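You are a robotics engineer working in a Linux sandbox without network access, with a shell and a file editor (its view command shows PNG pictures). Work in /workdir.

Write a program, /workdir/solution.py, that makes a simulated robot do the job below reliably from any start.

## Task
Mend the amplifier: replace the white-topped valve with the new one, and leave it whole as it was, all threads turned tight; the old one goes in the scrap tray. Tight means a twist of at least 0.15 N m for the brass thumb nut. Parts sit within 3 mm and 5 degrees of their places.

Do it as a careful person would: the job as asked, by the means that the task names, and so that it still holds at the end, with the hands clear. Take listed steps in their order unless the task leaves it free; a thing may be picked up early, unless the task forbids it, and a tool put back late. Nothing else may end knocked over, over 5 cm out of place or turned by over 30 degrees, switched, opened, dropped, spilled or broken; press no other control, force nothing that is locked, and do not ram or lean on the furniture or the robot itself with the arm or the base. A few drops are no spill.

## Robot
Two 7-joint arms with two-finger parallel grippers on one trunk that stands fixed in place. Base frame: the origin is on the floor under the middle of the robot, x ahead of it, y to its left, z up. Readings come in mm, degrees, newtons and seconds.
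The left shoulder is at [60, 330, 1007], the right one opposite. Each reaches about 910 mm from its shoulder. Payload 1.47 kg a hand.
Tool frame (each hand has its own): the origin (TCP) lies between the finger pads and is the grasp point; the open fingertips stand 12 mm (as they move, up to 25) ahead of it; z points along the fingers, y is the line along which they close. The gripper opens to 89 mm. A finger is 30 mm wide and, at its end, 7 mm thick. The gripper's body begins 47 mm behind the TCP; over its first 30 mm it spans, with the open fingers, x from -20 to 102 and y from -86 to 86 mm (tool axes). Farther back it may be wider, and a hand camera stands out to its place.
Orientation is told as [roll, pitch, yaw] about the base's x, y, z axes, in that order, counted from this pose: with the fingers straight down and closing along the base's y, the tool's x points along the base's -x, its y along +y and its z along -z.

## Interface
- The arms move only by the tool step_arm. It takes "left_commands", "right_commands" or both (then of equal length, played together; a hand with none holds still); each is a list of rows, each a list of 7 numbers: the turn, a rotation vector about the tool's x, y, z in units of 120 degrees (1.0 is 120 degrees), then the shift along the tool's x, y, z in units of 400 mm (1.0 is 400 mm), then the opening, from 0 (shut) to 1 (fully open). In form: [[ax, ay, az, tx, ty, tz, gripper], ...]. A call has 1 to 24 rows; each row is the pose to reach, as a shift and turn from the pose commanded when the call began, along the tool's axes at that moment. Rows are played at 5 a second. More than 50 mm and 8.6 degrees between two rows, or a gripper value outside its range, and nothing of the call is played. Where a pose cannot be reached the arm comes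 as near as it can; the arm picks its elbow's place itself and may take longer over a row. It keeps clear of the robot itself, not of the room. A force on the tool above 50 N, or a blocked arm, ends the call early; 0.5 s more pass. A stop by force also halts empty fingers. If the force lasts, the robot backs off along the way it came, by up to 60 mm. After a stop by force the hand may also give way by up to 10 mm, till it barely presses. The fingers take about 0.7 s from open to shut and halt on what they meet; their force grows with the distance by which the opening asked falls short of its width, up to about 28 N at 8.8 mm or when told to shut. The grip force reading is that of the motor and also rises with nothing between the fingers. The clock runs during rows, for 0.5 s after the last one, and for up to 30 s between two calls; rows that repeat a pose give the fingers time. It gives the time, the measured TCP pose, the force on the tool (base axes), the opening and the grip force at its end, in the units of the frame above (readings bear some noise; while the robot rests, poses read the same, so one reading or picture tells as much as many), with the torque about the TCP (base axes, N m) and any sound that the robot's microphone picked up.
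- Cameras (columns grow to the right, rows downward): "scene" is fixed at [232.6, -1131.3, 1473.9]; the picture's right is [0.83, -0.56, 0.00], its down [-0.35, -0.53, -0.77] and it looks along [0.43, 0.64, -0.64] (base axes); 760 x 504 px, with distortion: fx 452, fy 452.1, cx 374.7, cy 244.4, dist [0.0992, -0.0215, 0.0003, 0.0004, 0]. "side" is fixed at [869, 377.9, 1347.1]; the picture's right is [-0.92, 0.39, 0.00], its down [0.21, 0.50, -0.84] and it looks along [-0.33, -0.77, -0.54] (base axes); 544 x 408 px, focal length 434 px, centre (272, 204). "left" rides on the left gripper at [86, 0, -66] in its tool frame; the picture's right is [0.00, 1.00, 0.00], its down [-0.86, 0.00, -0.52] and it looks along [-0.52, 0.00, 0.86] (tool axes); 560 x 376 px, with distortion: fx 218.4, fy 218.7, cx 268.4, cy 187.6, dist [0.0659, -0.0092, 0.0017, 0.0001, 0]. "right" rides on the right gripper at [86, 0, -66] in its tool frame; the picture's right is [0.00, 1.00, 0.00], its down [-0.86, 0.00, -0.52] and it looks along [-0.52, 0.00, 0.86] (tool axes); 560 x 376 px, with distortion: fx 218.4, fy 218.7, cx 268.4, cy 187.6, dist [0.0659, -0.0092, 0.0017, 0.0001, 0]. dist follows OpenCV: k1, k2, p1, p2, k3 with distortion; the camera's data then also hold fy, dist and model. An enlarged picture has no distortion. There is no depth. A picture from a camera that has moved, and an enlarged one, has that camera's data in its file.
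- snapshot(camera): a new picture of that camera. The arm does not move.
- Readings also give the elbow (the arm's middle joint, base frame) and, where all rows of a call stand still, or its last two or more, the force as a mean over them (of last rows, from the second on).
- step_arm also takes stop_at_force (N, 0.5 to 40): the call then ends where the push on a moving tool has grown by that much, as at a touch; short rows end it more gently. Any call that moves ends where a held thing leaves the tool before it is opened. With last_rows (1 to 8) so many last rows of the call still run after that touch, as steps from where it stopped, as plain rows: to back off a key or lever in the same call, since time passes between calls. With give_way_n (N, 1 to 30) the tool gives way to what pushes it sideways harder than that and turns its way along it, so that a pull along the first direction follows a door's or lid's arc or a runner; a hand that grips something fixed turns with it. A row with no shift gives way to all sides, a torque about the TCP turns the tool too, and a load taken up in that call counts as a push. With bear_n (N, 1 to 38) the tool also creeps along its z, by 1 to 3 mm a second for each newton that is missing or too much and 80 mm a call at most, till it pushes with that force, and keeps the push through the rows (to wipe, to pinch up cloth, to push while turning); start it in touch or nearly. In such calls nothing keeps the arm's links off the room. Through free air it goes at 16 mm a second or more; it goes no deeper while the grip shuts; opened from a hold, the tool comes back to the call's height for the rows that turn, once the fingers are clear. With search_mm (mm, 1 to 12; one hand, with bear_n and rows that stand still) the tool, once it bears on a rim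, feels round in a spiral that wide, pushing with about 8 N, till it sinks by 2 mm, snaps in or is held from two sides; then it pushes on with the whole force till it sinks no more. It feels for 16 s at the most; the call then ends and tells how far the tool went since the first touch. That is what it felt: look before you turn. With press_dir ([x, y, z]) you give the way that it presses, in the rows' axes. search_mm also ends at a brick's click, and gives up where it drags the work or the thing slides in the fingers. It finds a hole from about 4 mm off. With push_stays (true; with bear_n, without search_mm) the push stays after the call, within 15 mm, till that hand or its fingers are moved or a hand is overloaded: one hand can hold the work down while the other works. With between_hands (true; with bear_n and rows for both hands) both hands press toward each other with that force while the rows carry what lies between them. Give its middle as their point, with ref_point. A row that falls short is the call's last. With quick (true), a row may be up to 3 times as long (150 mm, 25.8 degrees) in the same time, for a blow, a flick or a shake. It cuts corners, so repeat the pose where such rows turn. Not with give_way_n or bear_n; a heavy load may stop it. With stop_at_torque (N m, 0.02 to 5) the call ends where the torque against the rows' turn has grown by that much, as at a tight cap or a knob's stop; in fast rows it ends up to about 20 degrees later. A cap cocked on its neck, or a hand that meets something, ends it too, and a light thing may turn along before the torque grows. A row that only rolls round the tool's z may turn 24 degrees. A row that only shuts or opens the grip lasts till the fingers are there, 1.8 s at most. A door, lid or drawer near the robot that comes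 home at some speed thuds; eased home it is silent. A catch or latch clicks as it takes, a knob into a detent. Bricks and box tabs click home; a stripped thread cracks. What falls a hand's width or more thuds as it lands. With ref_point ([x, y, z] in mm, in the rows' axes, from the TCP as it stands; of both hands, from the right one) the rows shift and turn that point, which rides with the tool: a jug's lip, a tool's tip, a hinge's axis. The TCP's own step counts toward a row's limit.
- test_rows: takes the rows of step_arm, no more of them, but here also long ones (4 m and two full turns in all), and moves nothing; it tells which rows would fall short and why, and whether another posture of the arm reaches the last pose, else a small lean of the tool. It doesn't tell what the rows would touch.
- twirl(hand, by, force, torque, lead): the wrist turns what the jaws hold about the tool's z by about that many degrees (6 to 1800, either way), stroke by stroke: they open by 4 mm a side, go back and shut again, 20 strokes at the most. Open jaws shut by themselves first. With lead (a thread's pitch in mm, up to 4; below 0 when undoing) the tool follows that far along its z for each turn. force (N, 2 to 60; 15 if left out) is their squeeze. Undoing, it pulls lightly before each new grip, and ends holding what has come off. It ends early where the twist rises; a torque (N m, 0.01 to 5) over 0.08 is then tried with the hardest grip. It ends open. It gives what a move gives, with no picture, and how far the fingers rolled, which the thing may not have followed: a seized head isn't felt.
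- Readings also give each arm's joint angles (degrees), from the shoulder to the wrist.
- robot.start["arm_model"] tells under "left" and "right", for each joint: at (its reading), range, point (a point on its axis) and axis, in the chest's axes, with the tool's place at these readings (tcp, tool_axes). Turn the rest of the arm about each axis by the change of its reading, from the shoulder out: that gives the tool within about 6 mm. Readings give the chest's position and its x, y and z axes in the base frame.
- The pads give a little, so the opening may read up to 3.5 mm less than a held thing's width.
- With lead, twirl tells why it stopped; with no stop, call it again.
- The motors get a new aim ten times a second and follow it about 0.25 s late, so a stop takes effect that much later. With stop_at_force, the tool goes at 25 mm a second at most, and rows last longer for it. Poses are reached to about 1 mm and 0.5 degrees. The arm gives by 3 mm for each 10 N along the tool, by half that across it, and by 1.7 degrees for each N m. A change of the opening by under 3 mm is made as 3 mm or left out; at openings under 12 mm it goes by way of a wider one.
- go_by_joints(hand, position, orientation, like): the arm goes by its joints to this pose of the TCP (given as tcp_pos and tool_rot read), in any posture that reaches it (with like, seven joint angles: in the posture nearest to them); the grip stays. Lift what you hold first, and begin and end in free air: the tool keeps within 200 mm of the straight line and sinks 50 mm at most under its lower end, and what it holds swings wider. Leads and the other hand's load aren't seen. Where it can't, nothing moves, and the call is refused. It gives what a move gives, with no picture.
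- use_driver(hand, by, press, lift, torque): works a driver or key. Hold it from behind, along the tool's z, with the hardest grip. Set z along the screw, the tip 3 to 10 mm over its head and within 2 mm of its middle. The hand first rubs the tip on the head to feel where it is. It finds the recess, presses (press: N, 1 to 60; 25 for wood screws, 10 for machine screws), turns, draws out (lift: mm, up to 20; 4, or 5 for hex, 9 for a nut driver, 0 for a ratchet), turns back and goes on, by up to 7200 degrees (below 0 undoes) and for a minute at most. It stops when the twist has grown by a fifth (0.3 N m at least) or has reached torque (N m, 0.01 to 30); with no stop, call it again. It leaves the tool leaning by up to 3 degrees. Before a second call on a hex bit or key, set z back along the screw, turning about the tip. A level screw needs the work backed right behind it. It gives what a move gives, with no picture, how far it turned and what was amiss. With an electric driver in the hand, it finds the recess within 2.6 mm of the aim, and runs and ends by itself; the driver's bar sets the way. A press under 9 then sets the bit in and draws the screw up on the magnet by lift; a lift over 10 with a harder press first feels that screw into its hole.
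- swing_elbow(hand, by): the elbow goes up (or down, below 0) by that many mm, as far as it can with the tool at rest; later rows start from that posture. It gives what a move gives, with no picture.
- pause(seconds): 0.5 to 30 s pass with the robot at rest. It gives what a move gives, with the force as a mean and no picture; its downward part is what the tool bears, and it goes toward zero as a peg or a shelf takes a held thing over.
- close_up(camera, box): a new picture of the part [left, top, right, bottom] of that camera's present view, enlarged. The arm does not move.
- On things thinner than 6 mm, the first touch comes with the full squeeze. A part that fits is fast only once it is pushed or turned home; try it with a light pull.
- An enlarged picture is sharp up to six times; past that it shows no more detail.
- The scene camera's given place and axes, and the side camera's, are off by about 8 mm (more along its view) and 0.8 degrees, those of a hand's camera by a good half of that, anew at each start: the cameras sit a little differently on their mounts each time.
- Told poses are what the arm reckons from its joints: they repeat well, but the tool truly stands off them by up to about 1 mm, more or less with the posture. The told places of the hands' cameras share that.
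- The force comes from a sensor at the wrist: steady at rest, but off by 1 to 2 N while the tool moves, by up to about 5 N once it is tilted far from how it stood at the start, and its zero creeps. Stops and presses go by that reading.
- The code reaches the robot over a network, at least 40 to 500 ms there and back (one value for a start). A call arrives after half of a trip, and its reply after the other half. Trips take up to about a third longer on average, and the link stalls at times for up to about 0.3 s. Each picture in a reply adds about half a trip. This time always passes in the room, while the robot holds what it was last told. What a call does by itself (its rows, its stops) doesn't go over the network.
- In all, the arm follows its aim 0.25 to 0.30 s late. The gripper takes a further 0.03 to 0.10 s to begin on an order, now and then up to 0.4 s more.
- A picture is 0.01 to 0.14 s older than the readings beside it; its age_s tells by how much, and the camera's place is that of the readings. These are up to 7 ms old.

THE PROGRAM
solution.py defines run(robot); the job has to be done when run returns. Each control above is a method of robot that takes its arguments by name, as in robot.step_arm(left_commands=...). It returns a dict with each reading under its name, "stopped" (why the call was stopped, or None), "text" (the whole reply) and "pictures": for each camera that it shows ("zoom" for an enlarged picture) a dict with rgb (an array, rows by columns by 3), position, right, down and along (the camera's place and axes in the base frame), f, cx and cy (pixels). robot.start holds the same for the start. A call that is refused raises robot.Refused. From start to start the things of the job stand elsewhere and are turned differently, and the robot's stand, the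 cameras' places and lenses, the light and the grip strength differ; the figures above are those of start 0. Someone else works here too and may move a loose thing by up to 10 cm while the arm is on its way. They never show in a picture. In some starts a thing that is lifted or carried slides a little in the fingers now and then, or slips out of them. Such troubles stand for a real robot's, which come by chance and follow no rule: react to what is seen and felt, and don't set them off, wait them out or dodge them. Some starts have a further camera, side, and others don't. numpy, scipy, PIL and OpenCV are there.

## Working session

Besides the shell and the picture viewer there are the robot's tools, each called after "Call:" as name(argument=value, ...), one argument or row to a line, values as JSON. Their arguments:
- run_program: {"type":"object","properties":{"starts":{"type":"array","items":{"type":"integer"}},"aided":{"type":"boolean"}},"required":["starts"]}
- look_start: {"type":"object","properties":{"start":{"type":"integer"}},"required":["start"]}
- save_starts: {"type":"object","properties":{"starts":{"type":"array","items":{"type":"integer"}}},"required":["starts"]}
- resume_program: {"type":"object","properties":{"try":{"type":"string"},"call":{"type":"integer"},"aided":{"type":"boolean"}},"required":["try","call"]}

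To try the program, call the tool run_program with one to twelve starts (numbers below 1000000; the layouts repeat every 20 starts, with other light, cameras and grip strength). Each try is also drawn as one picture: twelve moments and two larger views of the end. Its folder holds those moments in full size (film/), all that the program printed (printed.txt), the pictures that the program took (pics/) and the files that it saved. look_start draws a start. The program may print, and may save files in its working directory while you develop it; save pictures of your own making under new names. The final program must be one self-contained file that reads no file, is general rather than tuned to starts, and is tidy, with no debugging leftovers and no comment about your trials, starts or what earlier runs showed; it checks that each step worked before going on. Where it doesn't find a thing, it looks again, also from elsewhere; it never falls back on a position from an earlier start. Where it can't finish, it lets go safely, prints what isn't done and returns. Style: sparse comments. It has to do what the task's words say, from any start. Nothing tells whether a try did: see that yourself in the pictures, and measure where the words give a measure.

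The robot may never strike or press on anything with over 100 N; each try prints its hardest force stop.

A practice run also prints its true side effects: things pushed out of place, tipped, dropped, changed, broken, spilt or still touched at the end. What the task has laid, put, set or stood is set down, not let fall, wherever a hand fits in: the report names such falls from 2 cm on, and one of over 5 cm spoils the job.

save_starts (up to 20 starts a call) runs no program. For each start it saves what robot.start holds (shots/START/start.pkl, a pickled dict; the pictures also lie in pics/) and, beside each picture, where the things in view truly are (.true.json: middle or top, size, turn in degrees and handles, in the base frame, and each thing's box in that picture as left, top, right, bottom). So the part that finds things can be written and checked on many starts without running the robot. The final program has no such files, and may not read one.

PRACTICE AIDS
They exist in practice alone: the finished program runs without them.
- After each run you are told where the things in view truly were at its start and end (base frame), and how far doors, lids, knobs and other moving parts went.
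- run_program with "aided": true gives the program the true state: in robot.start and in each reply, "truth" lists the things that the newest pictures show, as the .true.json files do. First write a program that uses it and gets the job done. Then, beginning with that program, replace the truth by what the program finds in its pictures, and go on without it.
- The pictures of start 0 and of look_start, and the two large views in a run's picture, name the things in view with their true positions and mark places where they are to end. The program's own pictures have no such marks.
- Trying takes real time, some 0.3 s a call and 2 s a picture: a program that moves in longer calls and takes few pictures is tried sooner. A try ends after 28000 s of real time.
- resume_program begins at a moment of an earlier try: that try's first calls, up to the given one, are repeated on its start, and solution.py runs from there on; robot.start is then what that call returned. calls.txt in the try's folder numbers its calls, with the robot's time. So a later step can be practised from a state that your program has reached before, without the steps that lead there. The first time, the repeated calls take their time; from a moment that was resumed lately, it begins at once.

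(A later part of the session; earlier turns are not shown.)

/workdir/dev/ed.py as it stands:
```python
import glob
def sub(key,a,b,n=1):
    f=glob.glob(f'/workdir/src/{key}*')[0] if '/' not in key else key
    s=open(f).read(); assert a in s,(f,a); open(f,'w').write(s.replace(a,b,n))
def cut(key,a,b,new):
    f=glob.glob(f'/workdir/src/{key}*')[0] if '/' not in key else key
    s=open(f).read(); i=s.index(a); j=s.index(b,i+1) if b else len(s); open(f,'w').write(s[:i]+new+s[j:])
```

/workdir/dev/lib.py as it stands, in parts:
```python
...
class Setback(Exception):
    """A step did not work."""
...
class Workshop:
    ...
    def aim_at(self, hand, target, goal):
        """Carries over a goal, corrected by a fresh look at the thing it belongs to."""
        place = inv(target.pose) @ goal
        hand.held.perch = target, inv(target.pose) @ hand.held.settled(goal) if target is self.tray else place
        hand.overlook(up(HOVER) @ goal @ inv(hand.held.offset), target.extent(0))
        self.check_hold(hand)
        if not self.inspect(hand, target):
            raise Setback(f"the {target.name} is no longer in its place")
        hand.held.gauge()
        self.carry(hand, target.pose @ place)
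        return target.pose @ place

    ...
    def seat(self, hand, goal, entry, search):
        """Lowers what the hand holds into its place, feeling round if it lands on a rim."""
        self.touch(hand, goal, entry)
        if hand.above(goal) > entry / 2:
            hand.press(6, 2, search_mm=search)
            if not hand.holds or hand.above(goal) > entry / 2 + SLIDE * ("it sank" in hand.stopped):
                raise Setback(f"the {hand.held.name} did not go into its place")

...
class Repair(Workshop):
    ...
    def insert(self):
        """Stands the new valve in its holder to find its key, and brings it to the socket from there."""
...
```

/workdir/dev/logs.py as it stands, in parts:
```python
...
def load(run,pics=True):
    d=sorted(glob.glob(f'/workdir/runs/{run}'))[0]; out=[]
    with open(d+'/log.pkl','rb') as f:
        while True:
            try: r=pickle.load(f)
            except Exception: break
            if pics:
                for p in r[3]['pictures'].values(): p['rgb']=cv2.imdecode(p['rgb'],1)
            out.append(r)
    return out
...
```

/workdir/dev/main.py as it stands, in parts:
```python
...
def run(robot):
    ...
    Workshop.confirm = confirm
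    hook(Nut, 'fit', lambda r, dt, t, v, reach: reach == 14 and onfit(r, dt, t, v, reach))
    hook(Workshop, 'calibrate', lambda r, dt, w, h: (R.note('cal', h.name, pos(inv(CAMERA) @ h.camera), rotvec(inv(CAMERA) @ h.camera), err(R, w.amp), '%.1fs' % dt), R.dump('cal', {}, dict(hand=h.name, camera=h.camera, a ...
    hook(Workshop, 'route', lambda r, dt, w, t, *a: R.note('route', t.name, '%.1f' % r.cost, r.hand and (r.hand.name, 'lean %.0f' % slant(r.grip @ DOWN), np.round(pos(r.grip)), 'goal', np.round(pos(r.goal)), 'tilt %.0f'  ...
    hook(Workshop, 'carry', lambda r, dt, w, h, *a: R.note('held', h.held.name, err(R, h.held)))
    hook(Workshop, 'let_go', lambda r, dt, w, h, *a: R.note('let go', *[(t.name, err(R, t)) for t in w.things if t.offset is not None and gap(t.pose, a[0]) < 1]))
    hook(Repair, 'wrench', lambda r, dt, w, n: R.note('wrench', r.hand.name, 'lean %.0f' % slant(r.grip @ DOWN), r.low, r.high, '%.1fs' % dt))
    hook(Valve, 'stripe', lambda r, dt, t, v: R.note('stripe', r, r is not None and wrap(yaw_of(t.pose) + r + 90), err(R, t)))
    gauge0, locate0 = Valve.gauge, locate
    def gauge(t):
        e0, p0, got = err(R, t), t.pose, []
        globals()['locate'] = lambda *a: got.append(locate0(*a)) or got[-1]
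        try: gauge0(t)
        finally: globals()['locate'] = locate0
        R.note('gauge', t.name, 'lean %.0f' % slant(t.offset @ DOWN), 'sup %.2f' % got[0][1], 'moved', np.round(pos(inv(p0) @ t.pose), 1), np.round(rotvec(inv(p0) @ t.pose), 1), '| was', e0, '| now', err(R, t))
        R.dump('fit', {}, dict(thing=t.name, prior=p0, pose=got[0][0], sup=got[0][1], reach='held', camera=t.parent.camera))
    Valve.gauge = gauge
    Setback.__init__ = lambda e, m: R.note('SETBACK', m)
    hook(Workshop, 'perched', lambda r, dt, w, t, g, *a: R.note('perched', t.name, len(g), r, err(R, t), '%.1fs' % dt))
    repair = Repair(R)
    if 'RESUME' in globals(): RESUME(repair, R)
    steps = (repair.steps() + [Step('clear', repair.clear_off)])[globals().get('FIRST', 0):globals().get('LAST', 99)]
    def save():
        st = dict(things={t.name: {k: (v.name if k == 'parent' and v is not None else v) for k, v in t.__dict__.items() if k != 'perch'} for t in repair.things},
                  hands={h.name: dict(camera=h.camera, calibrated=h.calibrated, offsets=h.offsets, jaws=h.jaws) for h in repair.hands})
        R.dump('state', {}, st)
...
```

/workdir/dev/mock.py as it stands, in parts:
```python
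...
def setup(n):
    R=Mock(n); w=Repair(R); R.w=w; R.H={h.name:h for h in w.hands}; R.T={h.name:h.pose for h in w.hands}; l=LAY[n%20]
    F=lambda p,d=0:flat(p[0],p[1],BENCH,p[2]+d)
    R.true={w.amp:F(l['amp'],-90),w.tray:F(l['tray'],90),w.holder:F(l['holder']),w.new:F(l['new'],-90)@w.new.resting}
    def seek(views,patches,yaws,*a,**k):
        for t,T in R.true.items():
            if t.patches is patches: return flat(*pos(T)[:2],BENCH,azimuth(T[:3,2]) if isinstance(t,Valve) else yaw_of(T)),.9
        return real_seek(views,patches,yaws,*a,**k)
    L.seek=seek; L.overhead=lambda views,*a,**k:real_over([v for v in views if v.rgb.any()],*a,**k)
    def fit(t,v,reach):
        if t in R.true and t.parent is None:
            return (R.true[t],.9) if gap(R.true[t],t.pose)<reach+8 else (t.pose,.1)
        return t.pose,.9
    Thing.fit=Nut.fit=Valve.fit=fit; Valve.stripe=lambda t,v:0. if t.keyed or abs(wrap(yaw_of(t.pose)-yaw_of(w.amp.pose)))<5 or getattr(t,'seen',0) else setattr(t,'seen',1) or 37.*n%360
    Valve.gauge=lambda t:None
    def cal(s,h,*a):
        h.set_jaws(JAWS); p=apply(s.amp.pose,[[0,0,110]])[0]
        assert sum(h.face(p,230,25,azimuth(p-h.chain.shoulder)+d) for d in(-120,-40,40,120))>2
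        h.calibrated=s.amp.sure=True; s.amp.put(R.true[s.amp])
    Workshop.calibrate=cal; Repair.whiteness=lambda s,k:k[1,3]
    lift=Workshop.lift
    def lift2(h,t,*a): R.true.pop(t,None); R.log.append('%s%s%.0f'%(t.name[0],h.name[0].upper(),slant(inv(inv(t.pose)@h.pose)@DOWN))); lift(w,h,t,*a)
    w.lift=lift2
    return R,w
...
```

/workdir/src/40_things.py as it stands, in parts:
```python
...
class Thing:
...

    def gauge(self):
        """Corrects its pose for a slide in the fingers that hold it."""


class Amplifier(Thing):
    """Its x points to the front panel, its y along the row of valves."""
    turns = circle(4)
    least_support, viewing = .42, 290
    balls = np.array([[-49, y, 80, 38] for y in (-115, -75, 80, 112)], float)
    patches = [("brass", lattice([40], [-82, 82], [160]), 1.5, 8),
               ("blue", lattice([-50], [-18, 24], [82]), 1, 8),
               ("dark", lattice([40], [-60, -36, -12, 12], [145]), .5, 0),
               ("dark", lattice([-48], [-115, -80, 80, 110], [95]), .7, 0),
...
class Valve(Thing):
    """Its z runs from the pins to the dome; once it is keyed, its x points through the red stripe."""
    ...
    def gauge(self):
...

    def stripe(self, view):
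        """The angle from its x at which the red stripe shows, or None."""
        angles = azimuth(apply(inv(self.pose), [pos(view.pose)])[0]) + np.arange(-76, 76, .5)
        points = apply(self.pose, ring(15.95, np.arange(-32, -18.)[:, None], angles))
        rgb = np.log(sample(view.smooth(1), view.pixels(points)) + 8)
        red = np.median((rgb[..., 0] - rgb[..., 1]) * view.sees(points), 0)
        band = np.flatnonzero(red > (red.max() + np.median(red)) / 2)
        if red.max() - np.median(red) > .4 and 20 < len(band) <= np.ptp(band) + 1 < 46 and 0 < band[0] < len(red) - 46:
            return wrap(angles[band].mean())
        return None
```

View /workdir/dev/a.png

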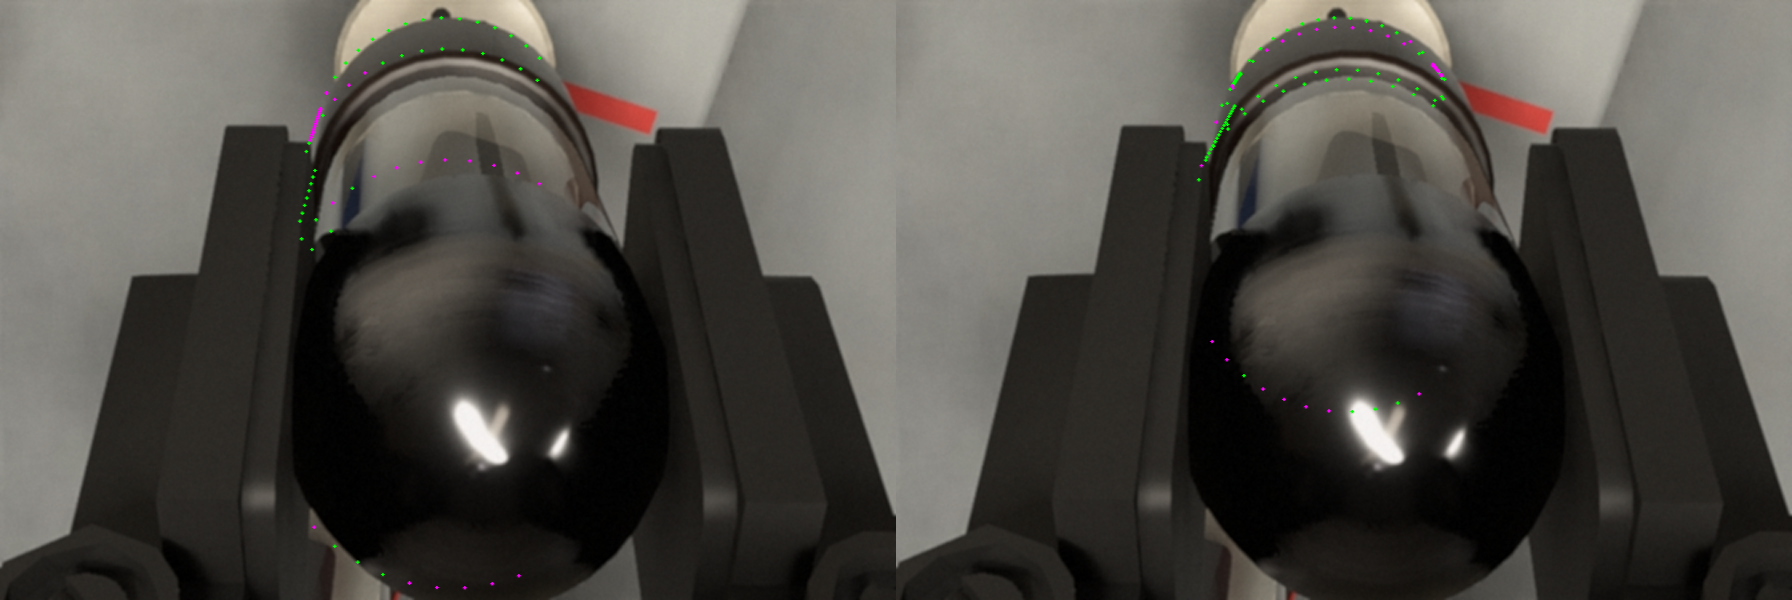

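```bash
cd /workdir; cat > /tmp/e.py <<'E'
import sys; sys.path.insert(0,'/workdir/dev')
from ed import *
cut('40','''    def gauge(self):
        """Corrects''','class Amplifier','\n')
cut('40','    def gauge(self):','    def stripe','')
sub('60','        hand.held.gauge()\n','')
cut('/workdir/dev/main.py','    gauge0, locate0','    Setback.__init__','')
sub('/workdir/dev/mock.py',"    Valve.gauge=lambda t:None\n","")
E
python /tmp/e.py; grep -n -A6 "def settled" src/40_things.py | head -10; python - <<'E'
import sys,glob,os; sys.path.insert(0,'/workdir/dev')
from logs import *
import collections,re
C=collections.Counter()
for d in sorted(glob.glob('/workdir/runs/0*')):
    if not os.path.exists(d+'/log.pkl'): continue
    try: R=load(os.path.basename(d),False)
    except Exception: continue
    for r in R:
        if len(r)>4 and isinstance(r[2],dict) and 'search_mm' in r[2]: C[(re.sub(r'[-0-9.]+','#',str(r[3].get('stopped')))[:260], r[4][3] if len(r[4])>3 else '', r[5])]+=1
for k,v in C.items(): print(v,k)
E
```

```text
81:    def settled(self, laying):
82-        return laying
83-
84-
85-class Amplifier(Thing):
86-    """Its x points to the front panel, its y along the row of valves."""
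87-    turns = circle(4)
--
269:    def settled(self, laying):
270-        return flat(*pos(laying)[:2], BENCH)
9 ('None', 'guarded', 'plug in the new valve')
3 ('stopped in row # (right hand): it sank and bears again, or is held from two sides; the commanded pose is now the measured one', 'guarded', 'plug in the new valve')
2 ('stopped in row # (right hand): it sank and bears again, or is held from two sides; the commanded pose is now the measured one', 'guarded', 'tighten the second nut')
3 ('stopped in row # (right hand): it sank and bears again, or is held from two sides; the commanded pose is now the measured one', 'guarded', 'tighten the first nut')
1 ('stopped in row # (left hand): it sank and bears again, or is held from two sides; the commanded pose is now the measured one', 'guarded', 'plug in the new valve')
1 ('None', 'guarded', 'put the bar back')
7 ('stopped in row # (right hand): it sank and bears again, or is held from two sides; the commanded pose is now the measured one', 'screw_on', 'tighten the second nut')
1 ('stopped in row # (left hand): it sank and bears again, or is held from two sides; the commanded pose is now the measured one', 'refit_bar', 'put the bar back')
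1 ('stopped in row # (left hand): it sank and bears again, or is held from two sides; the commanded pose is now the measured one', 'screw_on', 'tighten the first nut')
5 ('stopped in row # (right hand): it sank and bears again, or is held from two sides; the commanded pose is now the measured one', 'screw_on', 'tighten the first nut')
1 ('stopped in row # (left hand): it sank and bears again, or is held from two sides; the commanded pose is now the measured one', 'screw_on', 'tighten the second nut')
1 ('stopped in row # (right hand): it sank and bears again, or is held from two sides; the commanded pose is now the measured one', 'refit_bar', 'put the bar back')
```

```bash
cd /workdir; ls; wc -l src/*.py dev/*.py
```

```text
__pycache__
dev
pics
runs
shots
solution.py
src
start0
   121 src/10_geometry.py
   108 src/20_arm.py
   141 src/30_view.py
   151 src/32_edges.py
   387 src/40_things.py
   256 src/50_hand.py
   425 src/60_workshop.py
   338 src/70_repair.py
     9 src/90_main.py
   101 dev/base.py
     7 dev/ed.py
    16 dev/kin0.py
    34 dev/layout.py
  1943 dev/lib.py
    67 dev/logs.py
    62 dev/main.py
    13 dev/mk_bare.py
     8 dev/mk_fits.py
    15 dev/mk_lay.py
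    87 dev/mock.py
    78 dev/mock2.py
    11 dev/mont.py
     1 dev/opt.py
     2 dev/opt_x.py
    13 dev/plan.py
    35 dev/rec.py
    22 dev/restore.py
    14 dev/sheet.py
    11 dev/summ.py
    17 dev/t_cal.py
    22 dev/t_cal2.py
    13 dev/t_cal3.py
    22 dev/t_col.py
    57 dev/t_geo.py
    32 dev/t_geo0.py
    31 dev/t_geo2.py
    58 dev/t_geo3.py
    12 dev/t_get.py
    10 dev/t_held.py
    15 dev/t_ik.py
    14 dev/t_inhand.py
    18 dev/t_moved.py
    27 dev/t_moved2.py
    14 dev/t_path.py
    13 dev/t_q.py
    12 dev/t_rows.py
    24 dev/t_seek.py
    13 dev/t_show.py
    14 dev/t_spots.py
    20 dev/t_sup.py
    10 dev/t_v.py
    70 dev/x_collect.py
    34 dev/x_drop.py
    28 dev/x_ins.py
    36 dev/x_res.py
    34 dev/x_slip.py
  5146 total
```

```bash
cd /workdir; cat src/50_hand.py src/60_workshop.py
```

```text
# ---------------------------------------------------------------- moving a hand

HOVER = 45


class Hand:
    def __init__(self, robot, name, obstacles):
        self.robot, self.name, self.obstacles = robot, name, obstacles
        self.chain = Chain(robot.start["arm_model"][name], np.array(robot.start["chest position"]))
        self.camera, self.calibrated, self.offsets = CAMERA, False, []
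        self.held = None
        self.read(robot.start)
        self.aim, self.jaws = self.pose, JAWS

    @property
    def load(self):
        return placed(self.held.offset, self.held.balls) if self.held else NOTHING

    @property
    def holds(self):
        return abs(self.opening - self.held.width) < 5

    def above(self, goal):
        return pos(self.pose @ self.held.offset)[2] - pos(goal)[2]

    def read(self, reply):
        def reading(key):
            return np.array(reply[f"{self.name}_{key}"], float)

        self.pose = shift(reading("tcp_pos"))
        self.pose[:3, :3] = Rotation.from_euler("xyz", reading("tool_rot"), degrees=True).as_matrix() @ DOWN[:3, :3]
        self.force, self.torque = reading("contact_force"), reading("wrist_torque")
        self.opening, self.joints = float(reading("opening")), reading("joint angles")
        self.stopped, self.text = reply.get("stopped") or "", reply.get("text") or ""

    def play(self, poses, jaws=None, **options):
        """Runs through absolute poses; tells whether the rows ran to their end."""
        jaws = np.broadcast_to(self.jaws if jaws is None else jaws, len(poses))
        for first in range(0, len(poses), 24):
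            rows, last = [], np.zeros(3)
            for T, width in zip(poses[first:first + 24], jaws[first:]):
                step = inv(self.aim) @ T
                v = rotvec(step)
                last = min(v, v - 360 * unit(v), key=lambda w: np.linalg.norm(w - last))
                rows.append([float(x) for x in (*last / 120, *pos(step) / 400, width / JAWS)])
            self.read(self.robot.step_arm(**{f"{self.name}_commands": rows}, **options))
            self.jaws = width
            self.aim = self.pose if self.stopped or "bear_n" in options else T
            if self.stopped:
                return False
        return True

    def line(self, goal, step=45, jaws=None, **options):
        count = int(max(gap(self.aim, goal) / step, swing(self.aim, goal) / 8)) + 1
        return self.play(between(self.aim, goal, np.minimum(np.arange(1, count + 2) / count, 1)), jaws, **options)

    def glide(self, goal, step=45, **options):
        """A straight move that begins in free air, and so can make up for a drifted aim."""
        self.true_aim()
        return self.line(goal, step, **options)

    def true_aim(self):
        drift = inv(self.aim) @ self.pose
        move, spin = pos(drift), rotvec(drift)
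        self.aim = self.aim @ shift(move * (abs(move) > .7)) @ turn(spin * (abs(spin) > .35))

    def set_jaws(self, width):
        self.play([self.aim] * 2, width)

    def press(self, force, rows, move=(0, 0, 0), **options):
        """Bears straight down, at rest or along a level move; gives how far the hand sank."""
        before, poses = pos(self.pose)[2], shift(np.outer(np.linspace(0, 1, rows), move)) @ self.aim
        self.play(poses, bear_n=force, press_dir=(-self.aim[2, :3]).tolist(), **options)
        return before - pos(self.pose)[2]

    def snapshot(self):
        reply = self.robot.snapshot(camera=self.name)
        return View(reply["pictures"][self.name], self)

    def lens(self):
        """What the camera would take in from here."""
        lens = View(self.robot.start["pictures"][self.name])
        lens.told, lens.blockers = self.pose @ self.camera, placed(self.pose, self.load)
        lens.hide_fingers(self.pose, self.opening)
        return lens

    def close_up(self, points):
        """An enlarged picture of these points."""
        lens = self.lens()
        uv = np.clip(lens.pixels(points), 0, lens.size)
        half = max(np.ptp(uv[:, 0]) / 2, np.ptp(uv[:, 1]) * .75, 47) * np.array([1, 2 / 3])
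        half = np.minimum(half, lens.size / 2)
        middle = np.clip((uv.min(0) + uv.max(0)) / 2, half, lens.size - half)
        reply = self.robot.close_up(camera=self.name, box=[int(round(x)) for x in (*middle - half, *middle + half)])
        return View(reply["pictures"]["zoom"], self)

    def room(self, T, q, opening, prisms, load=NOTHING):
        """Clearance of hand, arm and load from things, and from the bench."""
        balls = np.concatenate([placed(T, np.vstack([hand_balls(opening), load])), self.chain.place(q)[1]], -2)
        return clearance(balls, prisms), headroom(balls)

    def rate(self, T, opening, prisms, margin=.5, load=NOTHING):
        """What stacked poses cost; infinite where they are out of reach or come too near to something."""
        q, cost = self.chain.solve(T)
        fine = np.isfinite(cost)
        if fine.any():
            room, height = self.room(T[fine], q[fine], opening, prisms, load)
            cost[fine] += np.where(np.minimum(room, height) > margin, 4 * np.exp(-room / 8), np.inf)
        return cost

    def access(self, T, opening, prisms):
        """The same for poses that must also be reached from behind and from above."""
        cost = self.rate(T, opening, prisms)
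        for hover in (back(T, HOVER), up(HOVER) @ T):
            fine = np.isfinite(cost)
            if fine.any():
                cost[fine] += self.rate(hover[fine], opening, prisms, 4) / 4
        return cost

    def vantages(self, point, distance, tilt, bearing, prisms):
        """Poses that show a point from about this distance, tilt and bearing, the best first."""
        bearings, tilts, rolls, extra = grid(bearing + circle(20), np.arange(0, 71, 10), circle(20), [0, 25, 70])
        rays = shift(point) @ about(Z, bearings) @ about(Y, tilts) @ about(Z, rolls)
        T = rays @ up(distance + extra) @ DOWN @ inv(CAMERA)
        sight = placed(rays, np.array([[0, 0, z, 4] for z in range(15, 150, 15)]))
        screens = [prism for prism in prisms if beside(*point[:2], prism) > 8]
        cost = (slant(T @ DOWN) / 30 + slant(inv(about(Z, bearing) @ about(Y, tilt)) @ rays) / 12 + extra / 20
                + 4 * (clearance(sight, screens) < 0))
        likely = np.argsort(cost)[:3000]
        cost = cost[likely] + self.rate(T[likely], self.opening, prisms, 26, self.load)
        return T[likely][np.argsort(cost)[:min(np.isfinite(cost).sum(), 8)]]

    def face(self, point, distance, tilt=0, bearing=0):
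        poses = self.vantages(point, distance, tilt, bearing, self.obstacles(self))
        return any(self.travel(T, insist=False) for T in poses)

    def overlook(self, hover, points):
        """Goes to a pose beside the hover from which neither fingers nor load hide the points."""
        offsets = lattice([-70, -35, 0, 35, 70], [-70, -35, 0, 35, 70], [0, 15, 45])
        T = shift(offsets) @ hover
        seen = self.lens().sees(apply(self.pose @ inv(T), points)).mean(-1)
        cost = self.rate(T, self.opening, self.obstacles(self), 12, self.load) / 4 - 8 * np.minimum(seen, .85)
        cost += np.linalg.norm(offsets, axis=1) / 50
        self.travel(T[cost.argmin()] if cost.min() < np.inf else hover)

    def park(self):
        self.travel(self.hub(-28, 290))

    def line_is_free(self, A, B, prisms, margin):
        """Whether a straight move keeps the margin; near its ends it may be as tight as they are."""
        T = between(A, B, np.linspace(0, 1, int(max(gap(A, B) / 16, swing(A, B) / 8, 9))))
        q, cost = self.chain.solve(T)
        if not np.isfinite(cost[1:]).all() or abs(np.diff(q[1:], axis=0)).max() > 25:
            return False
        room = np.minimum(*self.room(T, q, self.opening, prisms, self.load))
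        tight = [room[end] - .5 + .1 * np.linalg.norm(pos(T - T[end])[:, :2], axis=1) for end in (0, -1)]
        return (room >= np.minimum(np.minimum(*tight), margin)).all()

    def stages(self, T, prisms):
        """Poses in free air that a straight move joins to T, with their joint angles and costs."""
        found = []
        for height in (0, 35, 70, 110, 160, 220):
            offsets = np.vstack([[0, 0, height], ring(70, height, np.arange(0, 360, 45)),
                                 unit((self.chain.shoulder - pos(T)) * [1, 1, 0]) * 150 + height * Z])
            S = shift(offsets) @ T
            q, cost = self.chain.solve(S)
            room = np.minimum(*self.room(S, q, self.opening, prisms, self.load))
            cost = np.where(room > 28, cost * 5 + np.hypot(*offsets[:, :2].T) + height, np.inf)
            free = (i for i in np.argsort(cost) if cost[i] < np.inf and self.line_is_free(T, S[i], prisms, 6))
            found += [(S[i], q[i], cost[i]) for i in itertools.islice(free, 3)]
        return found

    def hub(self, inward, radius):
        shoulder = self.chain.shoulder
        return shift(shoulder) @ about(Z, -np.sign(shoulder[1]) * inward) @ flat(radius, 0, 150, 180) @ DOWN

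    def hubs(self):
        """Roomy poses in front of the robot, as stages."""
        T = self.hub(*grid([-15, 10, 35, 60], [290, 420]))
        return [hub for hub in zip(T, *self.chain.solve(T)) if hub[2] < np.inf]

    def travel(self, goal, insist=True):
        """Goes to a pose in free air, clear of all that is known; tells whether there was a way."""
        if gap(self.pose, goal) < 1.5 and swing(self.pose, goal) < 1:
            return True
        prisms = self.obstacles(self)
        if not (self.arch(goal, prisms) or self.detour(goal, prisms)):
            if insist:
                raise Setback(f"there is no free way for the {self.name} hand")
            return False
        if not self.stopped and (gap(self.pose, goal) > 1.5 or swing(self.pose, goal) > 1):
            self.glide(goal)
        if self.stopped or gap(self.pose, goal) > 4:
            raise Setback(f"the {self.name} hand did not get where it was sent")
        return True

    def arch(self, goal, prisms):
        """Goes straight, or else up, across and down, if the goal is near enough for that."""
        start = self.pose
        farthest, widest = (480, 170) if self.held else (260, 60)
        if gap(start, goal) > farthest or swing(start, goal) > widest or abs(self.joints[2]) > 20:
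            return False
        tops = max(pos(start)[2], pos(goal)[2]) + np.array([0, 20, 45, 80])
        for way in [[]] + [[up(top - pos(T)[2]) @ T for T in (start, goal)] for top in tops]:
            legs = [(A, B) for A, B in zip([start] + way, way + [goal]) if gap(A, B) + swing(A, B) > 1]
            if all(self.line_is_free(A, B, prisms, 12) for A, B in legs):
                for _, B in legs:
                    if not self.glide(B):
                        break
                return True
        return False

    def link(self, starts, ends, prisms):
        """The cheapest pair of stages between which the joints can move freely."""
        for start, end in sorted(itertools.product(starts, ends), key=lambda pair: pair[0][2] + pair[1][2]):
            path = np.linspace(start[1], end[1], 25)
            if np.min(self.room(self.chain.place(path)[0], path, self.opening, prisms, self.load)) > 25:
                return start, end
        return None

    def detour(self, goal, prisms):
        """Goes by the joints from a free pose near here to one near the goal, checked from the true posture."""
        ends = self.stages(goal, prisms)
        for _ in range(6):
            q, cost = self.chain.solve(self.pose[None])
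            drift = self.joints - q[0] if cost[0] < np.inf else 0
            starts = [(T, self.joints if gap(T, self.pose) < 1 else q + drift, cost)
                      for T, q, cost in self.stages(self.pose, prisms)] or [(self.pose, self.joints, 0)]
            direct = self.link(starts, ends, prisms)
            pair = direct or self.link(starts, [hub for hub in self.hubs() if self.link([hub], ends, prisms)], prisms)
            if not pair:
                return False
            if gap(pair[0][0], self.pose) > 1:
                self.glide(pair[0][0])
            else:
                self.by_joints(*pair[1][:2])
                if direct:
                    return True
            if self.stopped:
                return True
        return False

    def by_joints(self, goal, q, splits=2):
        angles = Rotation.from_matrix((goal @ DOWN)[:3, :3]).as_euler("xyz", degrees=True)
        try:
            self.read(self.robot.go_by_joints(hand=self.name, position=pos(goal).tolist(),
                                              orientation=angles.tolist(), like=q.tolist()))
        except self.robot.Refused:
            if not splits:
                raise
            halfway = (self.joints + q) / 2
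            self.by_joints(self.chain.place(halfway)[0], halfway, splits - 1)
            if not self.stopped:
                self.by_joints(goal, q, splits - 1)
        self.aim = self.pose if self.stopped else goal


# ---------------------------------------------------------------- finding, taking and setting down

Route = collections.namedtuple("Route", "cost hand place grip goal")
NO_ROUTE = Route(np.inf, None, None, None, None)
AWKWARD, SLIDE = 14, 5
PLAN = np.meshgrid(np.arange(-200, 1200, 10.), np.arange(-1200, 1200, 10.), indexing="ij")
LOOKOUTS = (300, 20, 180, 220), (330, 30, 70, 280), (350, 30, -70, 400), (420, 10, 0, 900)


class Workshop:
    def __init__(self, robot):
        self.robot, self.working, self.blocked, self.reserved = robot, None, [], []
        self.hands = [Hand(robot, name, self.obstacles) for name in ("left", "right")]
        self.amp, self.leaflet = Amplifier("amplifier"), Leaflet("leaflet")
        self.tray, self.holder, self.bar = Tray("scrap tray"), Holder("valve holder"), Bar("bar")
        self.nuts = [Nut("first nut"), Nut("second nut")]
        self.old, self.kept, self.new = Valve("old valve"), Valve("sound valve"), Valve("new valve")
        self.socket = Socket("socket")
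        self.things = [self.amp, self.leaflet, self.tray, self.holder, self.socket, self.bar, *self.nuts,
                       self.old, self.kept, self.new]
        owners = {hand.name: hand for hand in self.hands}
        self.views = [View(picture, owners.get(camera)) for camera, picture in robot.start["pictures"].items()]
        self.fixed = [camera for camera in robot.start["pictures"] if camera not in owners]

    def standing(self, but=None):
        return [thing for thing in self.things if thing is not but and thing.offset is not None and not thing.in_hand]

    def obstacles(self, hand=None, but=None):
        prisms = [prism for thing in self.standing(but) for prism in thing.prisms()]
        return prisms + [(*pos(other.pose)[:2], 0, 0, 0, 115, 2000) for other in self.hands if hand not in (None, other)]

    def use(self, hand):
        if hand is not self.working:
            self.hands[hand is self.hands[0]].park()
            self.working = hand
< truncated lines 293-395 >
...support:
                thing.put(pose, parent)
                thing.sure, thing.propped = True, parent is None
                return True
        return False

    def lookouts(self, point):
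        """Views of the bench round a point, from ever farther off, each with the radius that it is good for."""
        for distance, tilt, side, radius in LOOKOUTS:
            hand = self.observer(point)
            if hand.face(point, distance, tilt, side + azimuth(point - hand.chain.shoulder)):
                self.views.append(hand.snapshot())
                yield self.views[-1], radius
        for camera in self.fixed:
            yield View(self.robot.snapshot(camera=camera)["pictures"][camera]), 900

    def search(self, thing):
        if not thing.patches:
            return False
        before, last = copy.copy(thing), flat(*pos(thing.pose)[:2], BENCH)
        views, avoid, props, refuted = [], [], [], []
        for other in self.standing(thing):
            if other.sure and other.parent is not thing:
                (avoid if thing.shuns(other) else props).extend(other.prisms())
        for view, radius in self.lookouts(pos(last)):
            views.append(view if thing is self.amp else self.masked(view, thing))
            for group, barred in ((views[-1:], []), (views, refuted)):
                spot, score = seek(group, thing.patches, thing.turns, around(pos(last), radius), 3 if radius < 300 else 5,
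                                   avoid + barred, props if isinstance(thing, Nut) else ())
                if score > .3:
                    thing.lose(spot)
                    thing.propped = thing is self.new and gap(spot, self.holder.pose) < 95
                    if thing is self.amp:
                        self.calibrate(self.observer(pos(spot)))
                    if thing.sure or self.recognise(thing, 14):
                        return True
                    vars(thing).update(vars(before))
                    refuted.append((*pos(spot)[:2], 0, 0, 0, 30, 2000))
        return False

    def bench_map(self):
        """How far each place of the floor plan lies inside the bench's edge, and from all that is not bare bench."""
        bare = (overhead(self.views, "bench", *PLAN, BENCH) > .45).astype(np.uint8)
        broad = cv2.morphologyEx(bare, cv2.MORPH_OPEN, np.ones((4, 4)))
        covered = np.uint8(beside(*PLAN, self.amp.prisms()[0]) < 60)
        labels = cv2.connectedComponents(broad | covered)[1]
        outline = cv2.convexHull(cv2.findNonZero(broad * (labels == labels[covered > 0][0])))
        top = cv2.fillConvexPoly(np.zeros_like(bare), outline, 1)
        return [10 * cv2.distanceTransform(mask, cv2.DIST_L2, 5) for mask in (top, bare)]

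    def footing(self, thing, poses):
        """What it costs to leave a thing in these poses: it wants bare bench, far from the edge and from others."""
        balls = placed(poses, thing.balls) * [1, 1, 0, 1]
        cells = (balls[..., 1::-1] - [PLAN[1].min(), PLAN[0].min()]) / 10
        edge, blank = ((sample(distances, cells) - balls[..., 3]).min(-1) for distances in self.bench_map())
        room = clearance(balls, self.obstacles(but=thing) + self.blocked + self.reserved * isinstance(thing, Nut))
        cost = gap(poses, thing.pose) / 100 + np.where((edge > 25) & (blank > 12) & (room > 22), 0, np.inf)
        for distance, wanted in ((edge, 120), (room, 70), (clearance(balls, self.holder.prisms()), 90)):
            cost += 9 * (1 - np.minimum(distance / wanted, 1)) ** 2
        return cost

    def spots(self, thing, count=14):
        """The best free places on the bench for each hand, and what each costs."""
        x, y = (values[::2, ::2] for values in PLAN)
        reaches = np.array([np.hypot(x - hand.chain.shoulder[0], y - hand.chain.shoulder[1]) for hand in self.hands])
        near = (reaches.min(0) < 780) & (self.bench_map()[1][::2, ::2] > 25)
        T = flat(x[near][:, None], y[near][:, None], BENCH, thing.headings)
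        cost, chosen = self.footing(thing, T @ thing.resting), np.zeros(len(T), bool)
        for reach in reaches[:, near]:
            rank = cost.min(1) + np.maximum(reach - 700, 0) / 12
            for _ in range(count):
                i = rank.argmin()
                chosen[i], rank[gap(T[:, 0], T[i, 0]) < 35] = True, np.inf
        fine = chosen[:, None] & np.isfinite(cost)
        if not fine.any():
            if not thing.in_hand:
                list(self.lookouts(pos(thing.pose) * [1, 1, 0] + BENCH * Z))
            raise Setback(f"there is no room on the bench for the {thing.name}")
        return T[fine], cost[fine]

    def storage(self, thing):
        """The best route to a free place on the bench."""
        return self.route(thing, *thing.layings(*self.spots(thing)))

    def reserve(self, thing):
        """Keeps nuts off the place where a thing would best be stored."""
        stored, goal = copy.copy(thing), self.storage(thing).goal
        stored.put(thing.pose if goal is None else goal)
        self.reserved = stored.prisms()

    def routes(self, thing, places, goals, costs=0, grips=None, hands=None):
        """For each of the places, the cheapest way to take a thing there and bring it to one of the goals."""
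        prisms, found = self.obstacles(but=thing), [NO_ROUTE] * len(places)
        poses, extra = grips or thing.grips(places[0])
        moves = swing(places[:, None], goals) / 120 + costs
        for hand in hands or self.hands:
            take = hand.access(places[:, None] @ poses, thing.gape, prisms) + extra
            take += (hand is not self.working) + 2 * (not hand.calibrated)
            usable = np.flatnonzero(np.isfinite(take).any(0))
            if len(usable):
                give = hand.access(goals[:, None] @ poses[usable], thing.gape, prisms)
                for i, place in enumerate(places):
                    total = take[i, usable] + give + moves[i, :, None]
                    g, k = np.unravel_index(total.argmin(), total.shape)
                    if total[g, k] < found[i].cost:
                        found[i] = Route(total[g, k], hand, place, poses[usable[k]], goals[g])
        return found

    def route(self, thing, goals, costs=0, grips=None, hands=None):
        places, hand = thing.places(), thing.parent
        if not thing.in_hand:
            return min(self.routes(thing, places, goals, costs, grips, hands), key=lambda route: route.cost)
        poses = inv(places) @ hand.pose
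        total = hand.access(goals @ poses[:, None], thing.gape, self.obstacles()) + swing(places[:, None], goals) / 120 + costs
        i, g = np.unravel_index(total.argmin(), total.shape)
        return Route(total[i, g], hand, places[i], poses[i], goals[g]) if total[i, g] < np.inf else NO_ROUTE

    def take(self, thing, route):
        """Looks from just behind the grip, then takes hold."""
        hand = route.hand
        self.use(hand)
        thing.put(route.place, thing.parent)
        hand.travel(back(thing.pose @ route.grip, HOVER))
        hand.set_jaws(thing.gape)
        if not self.inspect(hand, thing):
            raise Setback(f"the {thing.name} is no longer in its place")
        if thing.parent is self.amp and thing.home is not None:
            thing.home[:2, 3] = thing.offset[:2, 3]
        T = thing.pose @ route.grip
        if hand.rate(T[None], thing.gape, self.obstacles(but=thing))[0] == np.inf:
            raise Setback(f"the {thing.name} needs another grip")
        if not (hand.glide(back(T, HOVER - 5)) and hand.glide(T, stop_at_force=6)):
            thing.sure = False
            raise Setback(f"the fingers met something beside the {thing.name}")
        hand.set_jaws(0)
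        if abs(hand.opening - thing.width) > 3.5:
            thing.sure = False
            hand.set_jaws(thing.gape)
            raise Setback(f"the fingers missed the {thing.name}")

    def lift(self, hand, thing, height=HOVER):
        start, parent = hand.aim, thing.parent
        thing.perch = parent and (parent, thing.offset)
        thing.put(thing.pose, hand)
        hand.held, thing.offset[1, 3] = thing, 0
        if not hand.line(up(height) @ start, step=15, stop_at_force=22) and hand.holds:
            hand.line(start, step=5, stop_at_force=6)
            self.let_go(hand, thing.pose, parent)
            thing.sure = False
            raise Setback(f"the {thing.name} is stuck")
        self.check_hold(hand)

    def check_hold(self, hand):
        if hand.stopped or not hand.holds:
            raise Setback(f"the {hand.held.name} was not carried safely")

    def pick(self, thing, route):
        if thing.in_hand:
            thing.put(route.place, route.hand)
        else:
            self.take(thing, route)
            self.lift(route.hand, thing)
        return route.hand, route.goal

    def fetch(self, thing, goals, costs=0, grips=None, hands=None):
        """Gets a thing into a grip that suits one of the goals, if need be by way of another place."""
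        for _ in range(4):
            self.need(thing)
            route = self.route(thing, goals, costs, grips, hands)
            if route.cost - np.min(costs) > AWKWARD and self.relay(thing, route, goals, costs, grips, hands):
                continue
            if route.hand:
                return self.pick(thing, route)
            if self.storage(thing).hand or not self.drag(thing):
                break
        raise Setback(f"no hand can bring the {thing.name} where it belongs")

    def relay(self, thing, direct, *task):
        """Sets a thing down where it can be taken better, or on the way to such a place."""
        spots, costs = self.spots(thing, 9)
        for _ in range(2):
            onward = np.array([route.cost for route in self.routes(thing, spots @ thing.resting, *task)])
            fine = onward < direct.cost - 4
            if not fine.any():
                break
            task = thing.layings(spots[fine], costs[fine] + onward[fine])
            route = self.route(thing, *task)
            if route.hand:
                self.lay(*self.pick(thing, route))
                return True
        return False

    def drag(self, thing):
        """Draws a thing that no grip fits toward open bench, under the shut fingertips; tells whether it could."""
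        balls, prisms = placed(thing.pose, thing.balls), self.obstacles(but=thing)
        if thing.parent or headroom(balls) > 3:
            return False
        moves = ring(np.array([[30], [55], [80]]), 0, circle(20)).reshape(-1, 3)
        swept = placed(shift(np.multiply.outer([.1, .3, .6], moves)) @ thing.pose, thing.balls)
        costs = self.footing(thing, shift(moves) @ thing.pose)
        costs[clearance(swept, prisms).min(0) < min(clearance(balls, prisms), 5) - .5] = np.inf
        tops = apply(thing.pose, thing.crest) + thing.girth * Z
        spin, lean = grid(circle(20), [8, 22, 36, 50])
        T = shift(tops)[:, None] @ about(Z, spin) @ grip(lean, 0, 0, 0, 14)
        options = []
        for hand, i in itertools.product(self.hands, np.argsort(costs)[:8]):
            cost = hand.access(T, 0, prisms) + hand.access(shift(moves[i]) @ T, 0, prisms) + lean / 15
            cost += costs[i] + abs(thing.crest[:, 1:]).sum(1, keepdims=True) / 20
            options.append(((hand, T.reshape(-1, 4, 4)[cost.argmin()], moves[i]), -cost.min()))
        (hand, T, move), merit = best(options)
        if merit == -np.inf:
            return False
        self.use(hand)
        hand.travel(up(HOVER) @ T)
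        hand.set_jaws(0)
        thing.sure = False
        if hand.glide(up(12) @ T, step=10, stop_at_force=6) and not hand.line(up(-6) @ T, step=4, stop_at_force=3):
            hand.press(4, 16, move)
            thing.put(shift(move) @ thing.pose)
        hand.glide(up(HOVER) @ hand.pose, step=10)
        self.recognise(thing, 14)
        return True

    def store(self, thing):
        """Sees to it that a thing rests on the bench, the right way up."""
        for _ in range(6):
            self.need(thing)
            if thing.stored:
                return
            route = self.storage(thing)
            if route.hand:
                self.lay(*self.pick(thing, route))
            elif not self.drag(thing):
                break
        raise Setback(f"the {thing.name} could not be laid on the bench")

    def carry(self, hand, goal, height=HOVER):
        hand.travel(up(height) @ goal @ inv(hand.held.offset))
        self.check_hold(hand)

    def aim_at(self, hand, target, goal):
        """Carries over a goal, corrected by a fresh look at the thing it belongs to."""
        place = inv(target.pose) @ goal
        hand.held.perch = target, inv(target.pose) @ hand.held.settled(goal) if target is self.tray else place
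        hand.overlook(up(HOVER) @ goal @ inv(hand.held.offset), target.extent(0))
        self.check_hold(hand)
        if not self.inspect(hand, target):
            raise Setback(f"the {target.name} is no longer in its place")
        self.carry(hand, target.pose @ place)
        return target.pose @ place

    def let_go(self, hand, pose, parent=None, thing=None):
        thing, hand.held = thing or hand.held, None
        thing.put(pose, parent)
        thing.perch, thing.propped = parent and (parent, thing.offset), False
        hand.set_jaws(thing.gape)
        hand.glide(back(hand.pose, HOVER), step=15)

    def lay(self, hand, goal, parent=None):
        """Lowers what the hand holds until it touches, and lets go."""
        thing = hand.held
        self.carry(hand, goal)
        T = goal @ inv(thing.offset)
        free = hand.glide(up(16) @ T, step=5, stop_at_force=8) and hand.line(up(-16) @ T, step=4, stop_at_force=3)
        if hand.holds and 9 < hand.above(goal) < 25:
            hand.press(6, 6)
        if free or not hand.holds or hand.above(goal) > 14:
            self.blocked += thing.prisms()
            raise Setback(f"the {thing.name} did not come down on its place")
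        self.let_go(hand, thing.settled(goal), parent)
        self.inspect(hand, thing, 20)

    def touch(self, hand, goal, entry):
        """Lowers what the hand holds until it meets something, at most entry above the goal."""
        T = goal @ inv(hand.held.offset)
        if hand.glide(up(entry + SLIDE + 6) @ T, step=10, stop_at_force=8) and hand.play([hand.aim]):
            hand.glide(up(-7) @ T, step=4, stop_at_force=4)
        if not hand.stopped or not hand.holds or hand.above(goal) > entry + SLIDE + 4:
            raise Setback(f"the {hand.held.name} did not meet its place")

    def seat(self, hand, goal, entry, search):
        """Lowers what the hand holds into its place, feeling round if it lands on a rim."""
        self.touch(hand, goal, entry)
        if hand.above(goal) > entry / 2:
            hand.press(6, 2, search_mm=search)
            if not hand.holds or hand.above(goal) > entry / 2 + SLIDE * ("it sank" in hand.stopped):
                raise Setback(f"the {hand.held.name} did not go into its place")
```

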